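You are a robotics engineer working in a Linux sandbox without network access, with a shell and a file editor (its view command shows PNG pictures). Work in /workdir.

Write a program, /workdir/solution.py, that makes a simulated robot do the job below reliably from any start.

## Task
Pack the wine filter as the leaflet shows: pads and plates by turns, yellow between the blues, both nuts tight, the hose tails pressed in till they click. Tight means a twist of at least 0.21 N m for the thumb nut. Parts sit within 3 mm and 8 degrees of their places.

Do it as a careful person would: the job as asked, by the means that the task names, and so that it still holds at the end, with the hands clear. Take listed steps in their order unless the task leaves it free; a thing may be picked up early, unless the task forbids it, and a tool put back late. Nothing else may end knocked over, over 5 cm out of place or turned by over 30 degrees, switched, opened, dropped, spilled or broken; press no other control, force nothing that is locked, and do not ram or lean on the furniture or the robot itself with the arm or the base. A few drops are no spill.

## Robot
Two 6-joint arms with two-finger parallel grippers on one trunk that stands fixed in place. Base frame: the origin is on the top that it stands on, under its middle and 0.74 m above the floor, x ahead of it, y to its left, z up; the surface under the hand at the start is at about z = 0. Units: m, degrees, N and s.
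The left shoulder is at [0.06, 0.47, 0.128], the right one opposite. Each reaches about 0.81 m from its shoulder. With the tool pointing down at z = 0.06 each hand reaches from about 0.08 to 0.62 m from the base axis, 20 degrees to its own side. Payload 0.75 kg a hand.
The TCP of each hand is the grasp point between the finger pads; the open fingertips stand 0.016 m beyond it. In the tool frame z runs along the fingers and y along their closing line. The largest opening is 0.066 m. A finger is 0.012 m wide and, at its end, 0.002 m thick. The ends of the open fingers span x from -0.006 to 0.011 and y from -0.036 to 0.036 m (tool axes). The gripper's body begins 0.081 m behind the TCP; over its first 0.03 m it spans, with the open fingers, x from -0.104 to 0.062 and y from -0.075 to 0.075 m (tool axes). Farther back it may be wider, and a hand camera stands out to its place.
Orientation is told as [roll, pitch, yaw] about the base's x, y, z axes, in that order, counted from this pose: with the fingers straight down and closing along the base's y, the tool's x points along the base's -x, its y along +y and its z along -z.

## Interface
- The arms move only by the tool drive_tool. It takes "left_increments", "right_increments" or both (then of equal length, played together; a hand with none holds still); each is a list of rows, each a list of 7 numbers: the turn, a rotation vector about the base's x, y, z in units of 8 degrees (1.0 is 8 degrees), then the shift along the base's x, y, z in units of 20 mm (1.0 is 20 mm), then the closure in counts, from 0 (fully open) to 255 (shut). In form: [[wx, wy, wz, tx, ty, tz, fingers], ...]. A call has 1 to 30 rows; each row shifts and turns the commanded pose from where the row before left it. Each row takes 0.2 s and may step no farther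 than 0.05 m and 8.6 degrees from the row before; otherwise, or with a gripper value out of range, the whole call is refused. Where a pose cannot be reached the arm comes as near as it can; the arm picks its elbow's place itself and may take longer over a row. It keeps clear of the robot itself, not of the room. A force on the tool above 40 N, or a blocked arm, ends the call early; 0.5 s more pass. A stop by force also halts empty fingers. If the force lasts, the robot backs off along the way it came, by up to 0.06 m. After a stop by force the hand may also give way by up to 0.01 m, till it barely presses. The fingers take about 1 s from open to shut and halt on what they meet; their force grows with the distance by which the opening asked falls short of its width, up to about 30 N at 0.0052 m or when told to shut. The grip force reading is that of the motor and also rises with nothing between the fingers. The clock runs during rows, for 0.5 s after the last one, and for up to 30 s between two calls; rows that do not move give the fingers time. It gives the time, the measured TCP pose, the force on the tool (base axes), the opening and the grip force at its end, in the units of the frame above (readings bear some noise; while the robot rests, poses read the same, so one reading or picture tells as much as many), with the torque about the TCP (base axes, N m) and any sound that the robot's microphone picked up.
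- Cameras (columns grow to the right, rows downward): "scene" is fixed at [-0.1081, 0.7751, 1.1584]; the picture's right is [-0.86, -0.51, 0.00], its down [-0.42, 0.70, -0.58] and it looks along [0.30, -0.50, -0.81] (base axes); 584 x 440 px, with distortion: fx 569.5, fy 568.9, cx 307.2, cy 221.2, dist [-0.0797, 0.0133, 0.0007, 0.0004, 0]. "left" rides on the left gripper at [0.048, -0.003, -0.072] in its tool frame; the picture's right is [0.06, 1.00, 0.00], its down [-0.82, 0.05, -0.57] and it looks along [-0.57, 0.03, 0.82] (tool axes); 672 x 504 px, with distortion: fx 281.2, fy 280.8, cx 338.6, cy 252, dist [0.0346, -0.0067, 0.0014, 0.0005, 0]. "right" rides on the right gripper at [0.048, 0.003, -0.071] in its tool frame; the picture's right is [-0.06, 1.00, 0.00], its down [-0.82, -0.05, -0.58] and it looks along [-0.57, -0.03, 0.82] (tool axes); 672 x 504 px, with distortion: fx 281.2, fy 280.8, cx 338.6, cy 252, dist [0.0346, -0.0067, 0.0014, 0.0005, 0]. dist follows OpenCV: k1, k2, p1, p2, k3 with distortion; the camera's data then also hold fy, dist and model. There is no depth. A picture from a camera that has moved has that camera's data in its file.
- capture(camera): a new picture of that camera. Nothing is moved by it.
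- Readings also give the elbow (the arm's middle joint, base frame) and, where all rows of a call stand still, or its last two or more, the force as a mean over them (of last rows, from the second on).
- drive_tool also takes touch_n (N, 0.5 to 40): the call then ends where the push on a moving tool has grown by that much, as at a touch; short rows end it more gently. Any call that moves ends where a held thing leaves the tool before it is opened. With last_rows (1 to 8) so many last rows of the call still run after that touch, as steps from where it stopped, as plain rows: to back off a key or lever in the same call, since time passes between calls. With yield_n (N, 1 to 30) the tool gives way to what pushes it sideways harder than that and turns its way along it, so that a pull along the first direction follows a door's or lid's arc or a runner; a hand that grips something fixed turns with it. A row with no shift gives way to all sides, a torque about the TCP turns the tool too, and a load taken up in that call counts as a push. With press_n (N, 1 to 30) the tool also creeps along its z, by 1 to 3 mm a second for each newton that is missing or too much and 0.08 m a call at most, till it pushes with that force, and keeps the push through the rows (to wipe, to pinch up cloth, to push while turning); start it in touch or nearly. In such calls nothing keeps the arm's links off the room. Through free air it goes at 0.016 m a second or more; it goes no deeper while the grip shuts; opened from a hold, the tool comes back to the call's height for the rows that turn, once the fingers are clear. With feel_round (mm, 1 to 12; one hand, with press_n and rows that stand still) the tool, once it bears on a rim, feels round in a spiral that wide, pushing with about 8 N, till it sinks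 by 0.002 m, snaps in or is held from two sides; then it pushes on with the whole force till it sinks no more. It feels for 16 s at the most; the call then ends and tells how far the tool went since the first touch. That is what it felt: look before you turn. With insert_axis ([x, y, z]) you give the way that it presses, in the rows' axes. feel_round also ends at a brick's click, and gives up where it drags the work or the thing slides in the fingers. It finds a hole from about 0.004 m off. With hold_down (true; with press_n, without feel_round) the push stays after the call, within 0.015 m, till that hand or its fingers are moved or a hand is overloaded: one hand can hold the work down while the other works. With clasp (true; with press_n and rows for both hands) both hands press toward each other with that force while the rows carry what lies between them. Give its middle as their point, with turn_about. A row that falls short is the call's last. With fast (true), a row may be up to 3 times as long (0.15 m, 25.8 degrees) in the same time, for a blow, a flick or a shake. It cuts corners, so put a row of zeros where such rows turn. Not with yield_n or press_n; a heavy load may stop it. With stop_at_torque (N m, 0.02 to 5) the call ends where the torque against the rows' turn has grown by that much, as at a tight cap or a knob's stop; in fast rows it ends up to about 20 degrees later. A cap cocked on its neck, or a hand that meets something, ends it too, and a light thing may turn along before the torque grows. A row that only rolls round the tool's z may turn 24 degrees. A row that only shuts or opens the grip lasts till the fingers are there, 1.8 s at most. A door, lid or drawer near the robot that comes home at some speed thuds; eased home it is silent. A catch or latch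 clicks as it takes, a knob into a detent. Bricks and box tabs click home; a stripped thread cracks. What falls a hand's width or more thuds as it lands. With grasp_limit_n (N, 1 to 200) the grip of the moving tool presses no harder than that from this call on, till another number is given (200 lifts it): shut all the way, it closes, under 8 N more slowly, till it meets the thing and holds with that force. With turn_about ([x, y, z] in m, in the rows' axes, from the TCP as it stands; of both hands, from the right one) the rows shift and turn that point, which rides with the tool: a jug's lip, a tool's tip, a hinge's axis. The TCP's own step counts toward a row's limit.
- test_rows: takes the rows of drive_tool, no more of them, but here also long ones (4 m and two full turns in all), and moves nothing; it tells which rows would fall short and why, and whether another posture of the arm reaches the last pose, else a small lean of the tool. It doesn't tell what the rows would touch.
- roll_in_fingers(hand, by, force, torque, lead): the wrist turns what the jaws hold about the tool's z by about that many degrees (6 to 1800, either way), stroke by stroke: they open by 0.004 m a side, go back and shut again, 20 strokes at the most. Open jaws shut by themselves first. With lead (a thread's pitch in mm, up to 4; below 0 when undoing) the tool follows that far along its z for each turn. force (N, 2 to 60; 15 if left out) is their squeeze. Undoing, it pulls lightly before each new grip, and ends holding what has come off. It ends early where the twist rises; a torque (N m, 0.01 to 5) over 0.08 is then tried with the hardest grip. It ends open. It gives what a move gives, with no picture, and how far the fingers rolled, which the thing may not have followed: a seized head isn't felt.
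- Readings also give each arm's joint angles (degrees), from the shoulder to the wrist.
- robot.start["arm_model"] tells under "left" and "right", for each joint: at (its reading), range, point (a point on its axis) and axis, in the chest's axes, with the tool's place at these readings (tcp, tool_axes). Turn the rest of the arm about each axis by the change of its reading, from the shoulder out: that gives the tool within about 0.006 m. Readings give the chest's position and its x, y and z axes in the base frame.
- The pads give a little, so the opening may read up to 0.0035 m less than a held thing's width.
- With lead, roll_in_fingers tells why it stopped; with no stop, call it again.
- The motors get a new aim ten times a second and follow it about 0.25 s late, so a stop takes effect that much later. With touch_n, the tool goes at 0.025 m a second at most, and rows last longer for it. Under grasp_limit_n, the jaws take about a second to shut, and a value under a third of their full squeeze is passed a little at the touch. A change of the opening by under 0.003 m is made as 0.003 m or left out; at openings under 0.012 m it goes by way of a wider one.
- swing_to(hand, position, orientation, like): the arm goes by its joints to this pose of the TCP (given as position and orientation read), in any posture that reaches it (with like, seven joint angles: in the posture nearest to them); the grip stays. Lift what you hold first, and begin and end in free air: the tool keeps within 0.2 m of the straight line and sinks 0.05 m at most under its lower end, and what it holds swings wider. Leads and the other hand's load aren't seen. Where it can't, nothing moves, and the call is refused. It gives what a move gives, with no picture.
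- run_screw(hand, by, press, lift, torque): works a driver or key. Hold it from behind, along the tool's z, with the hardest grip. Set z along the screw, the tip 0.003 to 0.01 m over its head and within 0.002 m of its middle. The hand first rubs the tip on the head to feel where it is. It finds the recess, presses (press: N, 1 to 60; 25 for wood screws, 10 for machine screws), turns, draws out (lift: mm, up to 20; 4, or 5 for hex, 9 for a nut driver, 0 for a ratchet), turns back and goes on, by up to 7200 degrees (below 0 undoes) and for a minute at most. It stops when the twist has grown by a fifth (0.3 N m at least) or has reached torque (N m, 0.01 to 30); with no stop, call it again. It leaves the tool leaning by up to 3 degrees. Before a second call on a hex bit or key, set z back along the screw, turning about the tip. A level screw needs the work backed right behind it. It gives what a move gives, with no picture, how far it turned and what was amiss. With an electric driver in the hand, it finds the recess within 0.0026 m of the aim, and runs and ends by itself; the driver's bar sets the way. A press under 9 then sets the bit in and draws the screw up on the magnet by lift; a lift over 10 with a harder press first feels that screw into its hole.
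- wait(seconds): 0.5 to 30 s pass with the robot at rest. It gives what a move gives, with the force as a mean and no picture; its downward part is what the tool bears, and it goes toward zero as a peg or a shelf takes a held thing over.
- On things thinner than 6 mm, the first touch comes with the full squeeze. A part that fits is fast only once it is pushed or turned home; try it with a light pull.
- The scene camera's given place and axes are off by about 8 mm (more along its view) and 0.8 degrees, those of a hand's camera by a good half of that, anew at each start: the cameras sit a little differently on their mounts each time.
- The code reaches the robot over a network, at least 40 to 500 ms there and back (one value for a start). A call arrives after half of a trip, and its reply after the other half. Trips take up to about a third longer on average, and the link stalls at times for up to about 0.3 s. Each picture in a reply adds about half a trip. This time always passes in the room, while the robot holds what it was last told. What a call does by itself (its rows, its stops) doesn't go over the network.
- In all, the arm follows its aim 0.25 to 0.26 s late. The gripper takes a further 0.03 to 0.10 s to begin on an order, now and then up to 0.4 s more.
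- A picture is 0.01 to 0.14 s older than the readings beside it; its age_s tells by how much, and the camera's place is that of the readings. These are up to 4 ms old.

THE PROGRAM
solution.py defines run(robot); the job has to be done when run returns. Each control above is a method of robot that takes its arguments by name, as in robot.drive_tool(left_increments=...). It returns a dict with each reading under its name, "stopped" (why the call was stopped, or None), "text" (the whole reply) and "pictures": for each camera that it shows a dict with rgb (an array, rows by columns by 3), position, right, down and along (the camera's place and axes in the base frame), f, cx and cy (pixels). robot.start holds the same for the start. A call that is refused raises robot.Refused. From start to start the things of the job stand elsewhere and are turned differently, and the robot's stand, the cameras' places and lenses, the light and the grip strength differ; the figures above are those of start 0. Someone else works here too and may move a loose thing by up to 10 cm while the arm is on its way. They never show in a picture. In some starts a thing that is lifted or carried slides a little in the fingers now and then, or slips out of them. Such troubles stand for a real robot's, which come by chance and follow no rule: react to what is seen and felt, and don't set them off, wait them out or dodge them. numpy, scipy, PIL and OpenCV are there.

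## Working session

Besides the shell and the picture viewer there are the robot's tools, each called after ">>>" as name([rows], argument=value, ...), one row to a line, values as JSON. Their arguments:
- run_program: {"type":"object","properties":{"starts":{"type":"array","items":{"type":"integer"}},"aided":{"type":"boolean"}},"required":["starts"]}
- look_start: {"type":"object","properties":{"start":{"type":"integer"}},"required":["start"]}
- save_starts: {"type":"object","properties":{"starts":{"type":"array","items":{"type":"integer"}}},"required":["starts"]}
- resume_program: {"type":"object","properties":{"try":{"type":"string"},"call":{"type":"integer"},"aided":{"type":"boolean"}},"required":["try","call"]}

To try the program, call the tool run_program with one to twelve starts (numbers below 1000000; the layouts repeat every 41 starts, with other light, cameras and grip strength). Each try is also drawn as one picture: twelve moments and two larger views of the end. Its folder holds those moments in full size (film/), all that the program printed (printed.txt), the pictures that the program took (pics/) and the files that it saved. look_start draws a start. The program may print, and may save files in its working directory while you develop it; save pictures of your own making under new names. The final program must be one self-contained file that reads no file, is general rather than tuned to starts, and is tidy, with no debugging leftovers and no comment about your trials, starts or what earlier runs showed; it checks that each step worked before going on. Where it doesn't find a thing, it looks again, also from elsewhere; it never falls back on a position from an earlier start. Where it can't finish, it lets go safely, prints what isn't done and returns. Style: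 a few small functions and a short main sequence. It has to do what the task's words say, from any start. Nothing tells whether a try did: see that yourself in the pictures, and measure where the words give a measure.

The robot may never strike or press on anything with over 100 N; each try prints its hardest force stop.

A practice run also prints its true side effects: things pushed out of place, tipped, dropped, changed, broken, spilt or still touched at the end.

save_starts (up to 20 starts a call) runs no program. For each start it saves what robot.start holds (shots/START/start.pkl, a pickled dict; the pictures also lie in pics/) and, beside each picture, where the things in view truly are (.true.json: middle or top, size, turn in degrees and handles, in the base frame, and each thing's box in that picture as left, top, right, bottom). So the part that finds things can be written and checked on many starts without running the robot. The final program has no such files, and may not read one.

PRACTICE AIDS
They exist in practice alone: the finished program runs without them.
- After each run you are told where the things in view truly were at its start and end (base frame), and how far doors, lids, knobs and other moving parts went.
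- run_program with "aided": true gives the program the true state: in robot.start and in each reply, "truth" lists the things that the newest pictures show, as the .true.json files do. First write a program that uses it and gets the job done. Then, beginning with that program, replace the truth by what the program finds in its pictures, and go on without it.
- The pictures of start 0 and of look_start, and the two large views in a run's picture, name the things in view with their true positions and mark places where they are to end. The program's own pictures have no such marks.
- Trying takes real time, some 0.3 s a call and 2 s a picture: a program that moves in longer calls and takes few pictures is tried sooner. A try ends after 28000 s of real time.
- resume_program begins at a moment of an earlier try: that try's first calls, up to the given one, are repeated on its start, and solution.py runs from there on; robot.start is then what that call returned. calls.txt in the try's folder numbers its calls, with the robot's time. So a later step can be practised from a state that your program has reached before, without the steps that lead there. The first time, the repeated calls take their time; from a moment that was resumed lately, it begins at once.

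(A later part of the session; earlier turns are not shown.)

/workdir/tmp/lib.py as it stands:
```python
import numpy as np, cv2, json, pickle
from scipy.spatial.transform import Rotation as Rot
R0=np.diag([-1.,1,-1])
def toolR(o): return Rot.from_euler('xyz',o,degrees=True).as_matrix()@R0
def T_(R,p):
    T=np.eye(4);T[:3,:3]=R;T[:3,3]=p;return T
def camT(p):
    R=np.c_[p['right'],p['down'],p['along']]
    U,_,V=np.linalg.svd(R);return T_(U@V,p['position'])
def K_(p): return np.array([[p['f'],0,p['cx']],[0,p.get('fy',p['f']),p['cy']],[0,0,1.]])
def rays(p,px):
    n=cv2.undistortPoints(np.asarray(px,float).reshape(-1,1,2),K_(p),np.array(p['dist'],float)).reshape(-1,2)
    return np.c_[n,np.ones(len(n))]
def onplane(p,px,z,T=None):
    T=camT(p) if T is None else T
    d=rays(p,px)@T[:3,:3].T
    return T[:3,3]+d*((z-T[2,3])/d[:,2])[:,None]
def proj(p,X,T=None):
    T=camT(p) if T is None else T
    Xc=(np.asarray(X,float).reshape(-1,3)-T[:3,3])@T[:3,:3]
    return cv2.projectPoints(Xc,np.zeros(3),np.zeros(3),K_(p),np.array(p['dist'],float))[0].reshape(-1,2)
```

```bash
cd /workdir; python3 -c "
import sys; sys.path.insert(0,'tmp')
from lib import *
L=pickle.load(open('runs/004_start0/log.pkl','rb'))
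for t,r in L:
    if t in('go4',): print(t,r['text'], r.keys())
    if t.startswith('go'): print(t,r['right_joint angles'],r['right_moment'],[l for l in r['text'].split('\n') if not l.startswith(('left','right_','chest','time'))])
"
```

```text
go0 [60.4, 48.5, 0.0, 18.1, -0.2, 113.3, 59.9] [0.22, -0.04, 0.0] ["right joints allow a turn about the tool's z of: [110.0, -230.0]"]
go1 [60.4, 49.6, 0.0, 16.3, -0.2, 114.0, 60.1] [0.19, -0.08, 0.01] ["right joints allow a turn about the tool's z of: [110.0, -230.0]"]
go2 [59.9, 50.9, 0.0, 13.7, 0.4, 115.4, 60.1] [0.11, -0.12, -0.04] ["right joints allow a turn about the tool's z of: [0.0, 0.0]"]
go3 [60.8, 50.6, 0.0, 28.2, 0.3, 102.1, 61.1] [-0.14, 0.13, 0.07] ["right joints allow a turn about the tool's z of: [110.0, -230.0]"]
go4 time_s: 8.9
left_position: [0.3025, 0.3484, 0.2514]
left_orientation: [-0.2, 0.3, 0.1]
left_wrist_force: [6.0, -2.2, 3.8]
left_moment: [0.15, 0.19, 0.01]
left_grip_width: 0.066
left_grip_force: 0.1
left_joint angles: [26.4, -16.4, 0.0, 102.8, 0.3, 93.8, 26.5]
left_elbow: [0.0359, 0.4819, 0.4329]
right_position: [0.3293, 0.019, 0.1602]
right_orientation: [1.6, 0.2, 66.9]
right_wrist_force: [-1.6, -4.1, -0.4]
right_moment: [0.17, 0.0, -0.02]
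right_grip_width: 0.066
right_grip_force: 0.0
right_joint angles: [60.6, 54.3, 0.0, 15.1, 1.7, 110.9, -5.8]
right_elbow: [0.197, -0.2269, 0.2552]
right hand out of reach, approached as far as the arm can: row 10 (row 10: the arm is stretched; short by 0.004 m and 8.0 degrees)
right joints allow a turn about the tool's z of: [180.0, -160.0]
chest position: [0.0, 0.0, 0.1282]
chest axes: [[1.0, 0.0, 0.0], [0.0, 1.0, 0.0], [0.0, 0.0, 1.0]] dict_keys(['stopped', 'text', 'time_s', 'left_position', 'left_orientation', 'left_wrist_force', 'left_moment', 'left_grip_width', 'left_grip_force', 'left_joint angles', 'left_elbow', 'right_position', 'right_orientation', 'right_wrist_force', 'right_moment', 'right_grip_width', 'right_grip_force', 'right_joint angles', 'right_elbow', 'right hand out of reach, approached as far as the arm can', "right joints allow a turn about the tool's z of", 'chest position', 'chest axes', 'truth', 'pictures'])
go4 [60.6, 54.3, 0.0, 15.1, 1.7, 110.9, -5.8] [0.17, 0.0, -0.02] ['right hand out of reach, approached as far as the arm can: row 10 (row 10: the arm is stretched; short by 0.004 m and 8.0 degrees)', "right joints allow a turn about the tool's z of: [180.0, -160.0]"]
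go5 [60.7, 49.8, 0.0, 32.3, 0.5, 99.6, -29.4] [-0.16, 0.16, 0.0] ["right joints allow a turn about the tool's z of: [200.0, -140.0]"]
go6 [57.4, 29.7, 0.0, 65.1, 0.1, 84.7, -32.9] [-0.09, 0.13, -0.03] ["right joints allow a turn about the tool's z of: [200.0, -140.0]"]
go7 [54.7, 23.1, 0.0, 80.1, 0.1, 76.7, -35.3] [-0.08, 0.15, -0.02] ["right joints allow a turn about the tool's z of: [210.0, -140.0]"]
go8 [43.0, 31.2, 0.0, 68.5, 20.6, 100.9, -46.3] [0.0, -0.15, -0.07] ["right joints allow a turn about the tool's z of: [220.0, -120.0]"]
go9 [52.3, 18.7, 0.0, 79.2, 0.8, 83.5, -38.4] [-0.08, 0.18, 0.02] ["right joints allow a turn about the tool's z of: [210.0, -130.0]"]
go10 [70.5, 28.7, 0.0, 64.4, -1.0, 86.5, -19.6] [0.2, 0.0, 0.03] ["right joints allow a turn about the tool's z of: [190.0, -150.0]"]
go11 [70.4, 30.6, 0.0, 69.5, -0.4, 79.6, -19.5] [-0.21, 0.0, -0.01] ["right joints allow a turn about the tool's z of: [190.0, -150.0]"]
go12 [63.4, 18.2, 0.0, 94.2, -0.2, 68.6, -26.2] [-0.19, 0.03, 0.03] ["right joints allow a turn about the tool's z of: [200.0, -140.0]"]
go13 [63.5, 14.8, 0.0, 88.3, -0.6, 77.7, 3.1] [0.18, -0.05, -0.03] ["right joints allow a turn about the tool's z of: [170.0, -170.0]"]
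go14 [30.0, 19.3, 0.0, 78.4, 1.9, 82.4, -59.5] [0.04, -0.17, -0.02] ["right joints allow a turn about the tool's z of: [230.0, -110.0]"]
go15 [30.1, 22.8, 0.0, 86.5, 0.4, 70.2, -60.2] [-0.02, 0.16, -0.05] ["right joints allow a turn about the tool's z of: [230.0, -110.0]"]
go16 [35.6, 7.1, 0.0, 99.7, -0.1, 73.8, -55.0] [0.14, -0.14, 0.02] ["right joints allow a turn about the tool's z of: [230.0, -120.0]"]
go17 [35.9, 6.8, 0.0, 98.9, -1.1, 76.8, 35.8] [0.08, -0.11, -0.01] ["right joints allow a turn about the tool's z of: [130.0, -210.0]"]
```

```bash
cd /workdir; cat > tmp/lay.py <<'E'
import sys; sys.path.insert(0,'tmp')
from lib import *
from mont import mont
out={}
ims=[]
for s in range(40):
    d=pickle.load(open(f'shots/{s}/start.pkl','rb'))
    th={}
    for c in ['scene','left','right']:
        for t in json.load(open(f'shots/{s}/pics/000_{c}.true.json'))['things']: th[(t['name'],tuple(t['centre']))]=t
    best=None
    for c,p in d['pictures'].items():
        xs,ys=np.meshgrid(np.arange(0.15,0.55,0.002),np.arange(-0.25,0.35,0.002))
        uv=proj(p,np.c_[xs.ravel(),ys.ravel(),np.full(xs.size,0.016)]).reshape(*xs.shape,2).astype(np.float32)
        top=cv2.remap(p['rgb'],uv[...,0],uv[...,1],cv2.INTER_LINEAR).astype(float)+3
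        r,g,b=top[...,0],top[...,1],top[...,2]
        m=((np.log(r/g)>0.4)&(np.log(b/g)>-0.2)&(r>35)).astype(np.uint8)
        m=cv2.morphologyEx(m,cv2.MORPH_OPEN,np.ones((2,2),np.uint8))
        m2=cv2.dilate(m,np.ones((15,15),np.uint8))
        n,lab=cv2.connectedComponents(m2)
        for k in range(1,n):
            sel=(lab==k)&(m>0)
            if sel.sum()<100: continue
            (cx,cy),(w,h),a=cv2.minAreaRect(np.c_[xs[sel],ys[sel]].astype(np.float32))
            if w<h: w,h,a=h,w,a+90
            e=abs(w-0.245)+abs(h-0.085)+(0 if c!='scene' else 0.005)
            if best is None or e<best[0]: best=(e,c,cx,cy,a%180,w,h)
    e,c,cx,cy,a,w,h=best
    out[s]=(cx,cy,a,list(th.values()))
    dl=lambda p:np.hypot(p[0]-.06,p[1]-.47); dr=lambda p:np.hypot(p[0]-.06,p[1]+.47)
    u=np.array([np.cos(np.radians(a)),np.sin(np.radians(a))])*.072; C=np.array([cx,cy])
    f=lambda n:[t['centre'] for t in th.values() if n in t['name'] and 'rest' not in t['name']]
    print(f"{s:2d} {c:5s} e={e:.3f} ({cx:.3f},{cy:.3f}) {a:5.1f} | L {dl(C):.3f} R {dr(C):.3f} | rodL {dl(C+u):.3f} rodR {dr(C-u):.3f} | pads",np.round([dl(p) for p in f('pad')],2),'platesR',np.round([dr(p) for p in f('plate')],2),'platesL',np.round(min(dl(p) for p in f('plate')),2),'fit',np.round([min(dl(p),dr(p)) for p in f('tail')],2), 'minr %.2f'%min(np.hypot(*t['centre'][:2]) for t in th.values()))
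pickle.dump(out,open('tmp/layouts.pkl','wb'))
E
python3 tmp/lay.py
```

```text
 0 left  e=0.018 (0.323,0.041)  92.0 | L 0.503 R 0.575 | rodL 0.442 rodR 0.513 | pads [0.26 0.35 0.44 0.52] platesR [0.24 0.38 0.31 0.46] platesL 0.75 fit [0.46 0.49] minr 0.22
 1 scene e=0.025 (0.309,0.079)  95.9 | L 0.464 R 0.602 | rodL 0.401 rodR 0.541 | pads [0.21 0.29 0.37 0.45] platesR [0.27 0.36 0.31 0.43] platesL 0.68 fit [0.39 0.43] minr 0.15
 2 scene e=0.026 (0.230,0.042)  94.2 | L 0.460 R 0.540 | rodL 0.392 rodR 0.474 | pads [0.2  0.26 0.34 0.42] platesR [0.22 0.33 0.27 0.4 ] platesL 0.73 fit [0.43 0.47] minr 0.13
 3 left  e=0.017 (0.364,-0.030)  85.3 | L 0.585 R 0.535 | rodL 0.529 rodR 0.474 | pads [0.32 0.38 0.46 0.53] platesR [0.21 0.37 0.28 0.45] platesL 0.82 fit [0.5  0.47] minr 0.24
 4 left  e=0.006 (0.326,0.010)  78.7 | L 0.532 R 0.549 | rodL 0.480 rodR 0.481 | pads [0.28 0.36 0.44 0.52] platesR [0.24 0.33 0.28 0.42] platesL 0.72 fit [0.43 0.48] minr 0.21
 5 left  e=0.021 (0.354,0.012)  83.9 | L 0.544 R 0.565 | rodL 0.490 rodR 0.501 | pads [0.34 0.42 0.5  0.59] platesR [0.23 0.34 0.28 0.41] platesL 0.74 fit [0.44 0.48] minr 0.18
 6 right e=0.014 (0.354,0.020)  90.0 | L 0.538 R 0.571 | rodL 0.479 rodR 0.511 | pads [0.27 0.33 0.4  0.48] platesR [0.2  0.36 0.28 0.44] platesL 0.81 fit [0.5  0.47] minr 0.24
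 7 left  e=0.011 (0.358,0.077)  82.9 | L 0.493 R 0.623 | rodL 0.444 rodR 0.557 | pads [0.24 0.31 0.4  0.48] platesR [0.35 0.29 0.42] platesL 0.71 fit [0.4  0.43] minr 0.21
 8 left  e=0.029 (0.295,0.134) 105.1 | L 0.410 R 0.648 | rodL 0.343 rodR 0.591 | pads [0.23 0.3  0.37 0.45] platesR [0.27 0.41 0.34 0.49] platesL 0.67 fit [0.37 0.42] minr 0.12
 9 left  e=0.018 (0.314,0.042)  86.1 | L 0.498 R 0.571 | rodL 0.440 rodR 0.505 | pads [0.22 0.3  0.39 0.47] platesR [0.2  0.36 0.28 0.44] platesL 0.78 fit [0.44 0.48] minr 0.22
10 left  e=0.022 (0.315,0.007)  80.5 | L 0.529 R 0.541 | rodL 0.474 rodR 0.473 | pads [0.21 0.29 0.38 0.46] platesR [0.22 0.28 0.24 0.34] platesL 0.72 fit [0.45 0.47] minr 0.18
11 scene e=0.024 (0.281,0.038)  94.1 | L 0.485 R 0.554 | rodL 0.420 rodR 0.491 | pads [0.25 0.33 0.4  0.48] platesR [0.21 0.3  0.24 0.37] platesL 0.75 fit [0.43 0.47] minr 0.18
12 right e=0.015 (0.276,0.031)  91.5 | L 0.489 R 0.546 | rodL 0.425 rodR 0.481 | pads [0.31 0.37 0.45 0.52] platesR [0.21 0.28 0.23 0.34] platesL 0.73 fit [0.44 0.48] minr 0.17
13 right e=0.009 (0.354,0.063)  81.0 | L 0.502 R 0.608 | rodL 0.454 rodR 0.541 | pads [0.37 0.45 0.53 0.61] platesR [0.27 0.36 0.3  0.43] platesL 0.71 fit [0.45 0.5 ] minr 0.23
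14 left  e=0.008 (0.308,0.004)  93.2 | L 0.528 R 0.535 | rodL 0.463 rodR 0.475 | pads [0.27 0.33 0.4  0.48] platesR [0.23 0.32 0.26 0.38] platesL 0.72 fit [0.46 0.5 ] minr 0.23
15 scene e=0.022 (0.305,-0.037)  98.1 | L 0.563 R 0.498 | rodL 0.495 rodR 0.443 | pads [0.23 0.27 0.33 0.4 ] platesR [0.24 0.39 0.31 0.47] platesL 0.8 fit [0.45 0.42] minr 0.14
16 scene e=0.016 (0.336,0.053)  97.0 | L 0.500 R 0.592 | rodL 0.437 rodR 0.534 | pads [0.25 0.31 0.37 0.45] platesR [0.25 0.38 0.31 0.45] platesL 0.75 fit [0.48 0.48] minr 0.23
17 left  e=0.015 (0.308,0.058)  84.6 | L 0.481 R 0.583 | rodL 0.425 rodR 0.516 | pads [0.24 0.32 0.4  0.48] platesR [0.25 0.38 0.31 0.43] platesL 0.76 fit [0.4  0.44] minr 0.20
18 right e=0.018 (0.384,0.093)  85.6 | L 0.497 R 0.650 | rodL 0.449 rodR 0.586 | pads [0.22 0.29 0.37 0.45] platesR [0.26 0.37 0.31 0.45] platesL 0.7 fit [0.43 0.48] minr 0.27
19 left  e=0.024 (0.408,0.170)  85.1 | L 0.460 R 0.729 | rodL 0.421 rodR 0.664 | pads [0.17 0.25 0.34 0.42] platesR [0.39 0.4  0.39 0.44] platesL 0.57 fit [0.35 0.39] minr 0.19
20 left  e=0.010 (0.364,0.012)  84.6 | L 0.549 R 0.570 | rodL 0.495 rodR 0.507 | pads [0.25 0.33 0.41 0.5 ] platesR [0.25 0.39 0.31 0.46] platesL 0.78 fit [0.47 0.49] minr 0.24
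21 left  e=0.022 (0.277,-0.075)  96.5 | L 0.587 R 0.451 | rodL 0.518 rodR 0.394 | pads [0.25 0.31 0.38 0.45] platesR [0.25 0.41 0.33 0.49] platesL 0.87 fit [0.41 0.37] minr 0.19
22 left  e=0.025 (0.364,-0.064)  91.8 | L 0.614 R 0.507 | rodL 0.552 rodR 0.453 | pads [0.28 0.32 0.37 0.44] platesR [0.19 0.36 0.28 0.45] platesL 0.89 fit [0.45 0.41] minr 0.24
23 scene e=0.024 (0.267,0.030)  85.3 | L 0.486 R 0.542 | rodL 0.425 rodR 0.474 | pads [0.22 0.23 0.28 0.34] platesR [0.3  0.45 0.37 0.56] platesL 0.74 fit [0.46 0.46] minr 0.13
24 left  e=0.004 (0.267,0.109)  99.5 | L 0.416 R 0.615 | rodL 0.349 rodR 0.553 | pads [0.22 0.29 0.37 0.45] platesR [0.3  0.41 0.35 0.48] platesL 0.68 fit [0.35 0.4 ] minr 0.21
25 left  e=0.013 (0.308,0.007) 104.0 | L 0.526 R 0.537 | rodL 0.456 rodR 0.486 | pads [0.24 0.24 0.27 0.31] platesR [0.3  0.43 0.36 0.51] platesL 0.78 fit [0.47 0.48] minr 0.22
26 right e=0.013 (0.353,-0.041)  80.8 | L 0.589 R 0.519 | rodL 0.535 rodR 0.455 | pads [0.25 0.33 0.42 0.5 ] platesR [0.21 0.37 0.29 0.48] platesL 0.83 fit [0.48 0.46] minr 0.20
27 left  e=0.005 (0.338,0.006)  91.5 | L 0.541 R 0.551 | rodL 0.479 rodR 0.492 | pads [0.22 0.29 0.37 0.45] platesR [0.27 0.39 0.33 0.46] platesL 0.76 fit [0.47 0.47] minr 0.22
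28 right e=0.017 (0.340,-0.022)  87.0 | L 0.566 R 0.528 | rodL 0.507 rodR 0.466 | pads [0.21 0.28 0.35 0.44] platesR [0.21 0.37 0.29 0.46] platesL 0.83 fit [0.49 0.45] minr 0.24
29 left  e=0.030 (0.306,0.056) 102.4 | L 0.481 R 0.581 | rodL 0.414 rodR 0.525 | pads [0.2  0.21 0.24 0.3 ] platesR [0.26 0.41 0.33 0.49] platesL 0.76 fit [0.45 0.46] minr 0.15
30 scene e=0.029 (0.316,0.102)  58.8 | L 0.449 R 0.626 | rodL 0.425 rodR 0.555 | pads [0.39 0.48 0.56 0.65] platesR [0.23 0.36 0.29 0.43] platesL 0.71 fit [0.4  0.44] minr 0.22
31 right e=0.008 (0.332,0.080)  81.9 | L 0.475 R 0.614 | rodL 0.425 rodR 0.546 | pads [0.38 0.45 0.54 0.62] platesR [0.25 0.35 0.29 0.42] platesL 0.69 fit [0.4  0.45] minr 0.21
32 left  e=0.005 (0.342,0.070)  80.7 | L 0.489 R 0.609 | rodL 0.441 rodR 0.541 | pads [0.18 0.27 0.35 0.44] platesR [0.3  0.41 0.35 0.48] platesL 0.67 fit [0.39 0.42] minr 0.21
33 right e=0.006 (0.313,0.038)  95.8 | L 0.501 R 0.568 | rodL 0.436 rodR 0.508 | pads [0.2  0.23 0.29 0.35] platesR [0.23 0.33 0.27 0.4 ] platesL 0.75 fit [0.46 0.49] minr 0.22
34 left  e=0.011 (0.299,0.013)  82.7 | L 0.516 R 0.539 | rodL 0.458 rodR 0.472 | pads [0.19 0.26 0.34 0.43] platesR [0.29 0.39 0.33 0.46] platesL 0.73 fit [0.44 0.49] minr 0.18
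35 left  e=0.016 (0.363,-0.029)  97.1 | L 0.584 R 0.535 | rodL 0.519 rodR 0.483 | pads [0.21 0.25 0.31 0.38] platesR [0.29 0.46 0.37 0.54] platesL 0.88 fit [0.5  0.46] minr 0.25
36 left  e=0.019 (0.363,0.127)  81.6 | L 0.457 R 0.670 | rodL 0.414 rodR 0.602 | pads [0.17 0.26 0.34 0.43] platesR [0.29 0.42 0.35 0.49] platesL 0.69 fit [0.32 0.37] minr 0.23
37 right e=0.005 (0.324,0.010)  84.2 | L 0.530 R 0.548 | rodL 0.474 rodR 0.483 | pads [0.29 0.37 0.45 0.53] platesR [0.21 0.29 0.24 0.35] platesL 0.75 fit [0.5  0.46] minr 0.24
38 scene e=0.022 (0.306,0.072)  68.0 | L 0.468 R 0.595 | rodL 0.430 rodR 0.523 | pads [0.23 0.3  0.38 0.46] platesR [0.3  0.29 0.28 0.32] platesL 0.64 fit [0.38 0.43] minr 0.18
39 left  e=0.003 (0.356,0.034) 100.1 | L 0.527 R 0.585 | rodL 0.462 rodR 0.532 | pads [0.26 0.33 0.4  0.48] platesR [0.27 0.39 0.33 0.46] platesL 0.73 fit [0.44 0.48] minr 0.17
```

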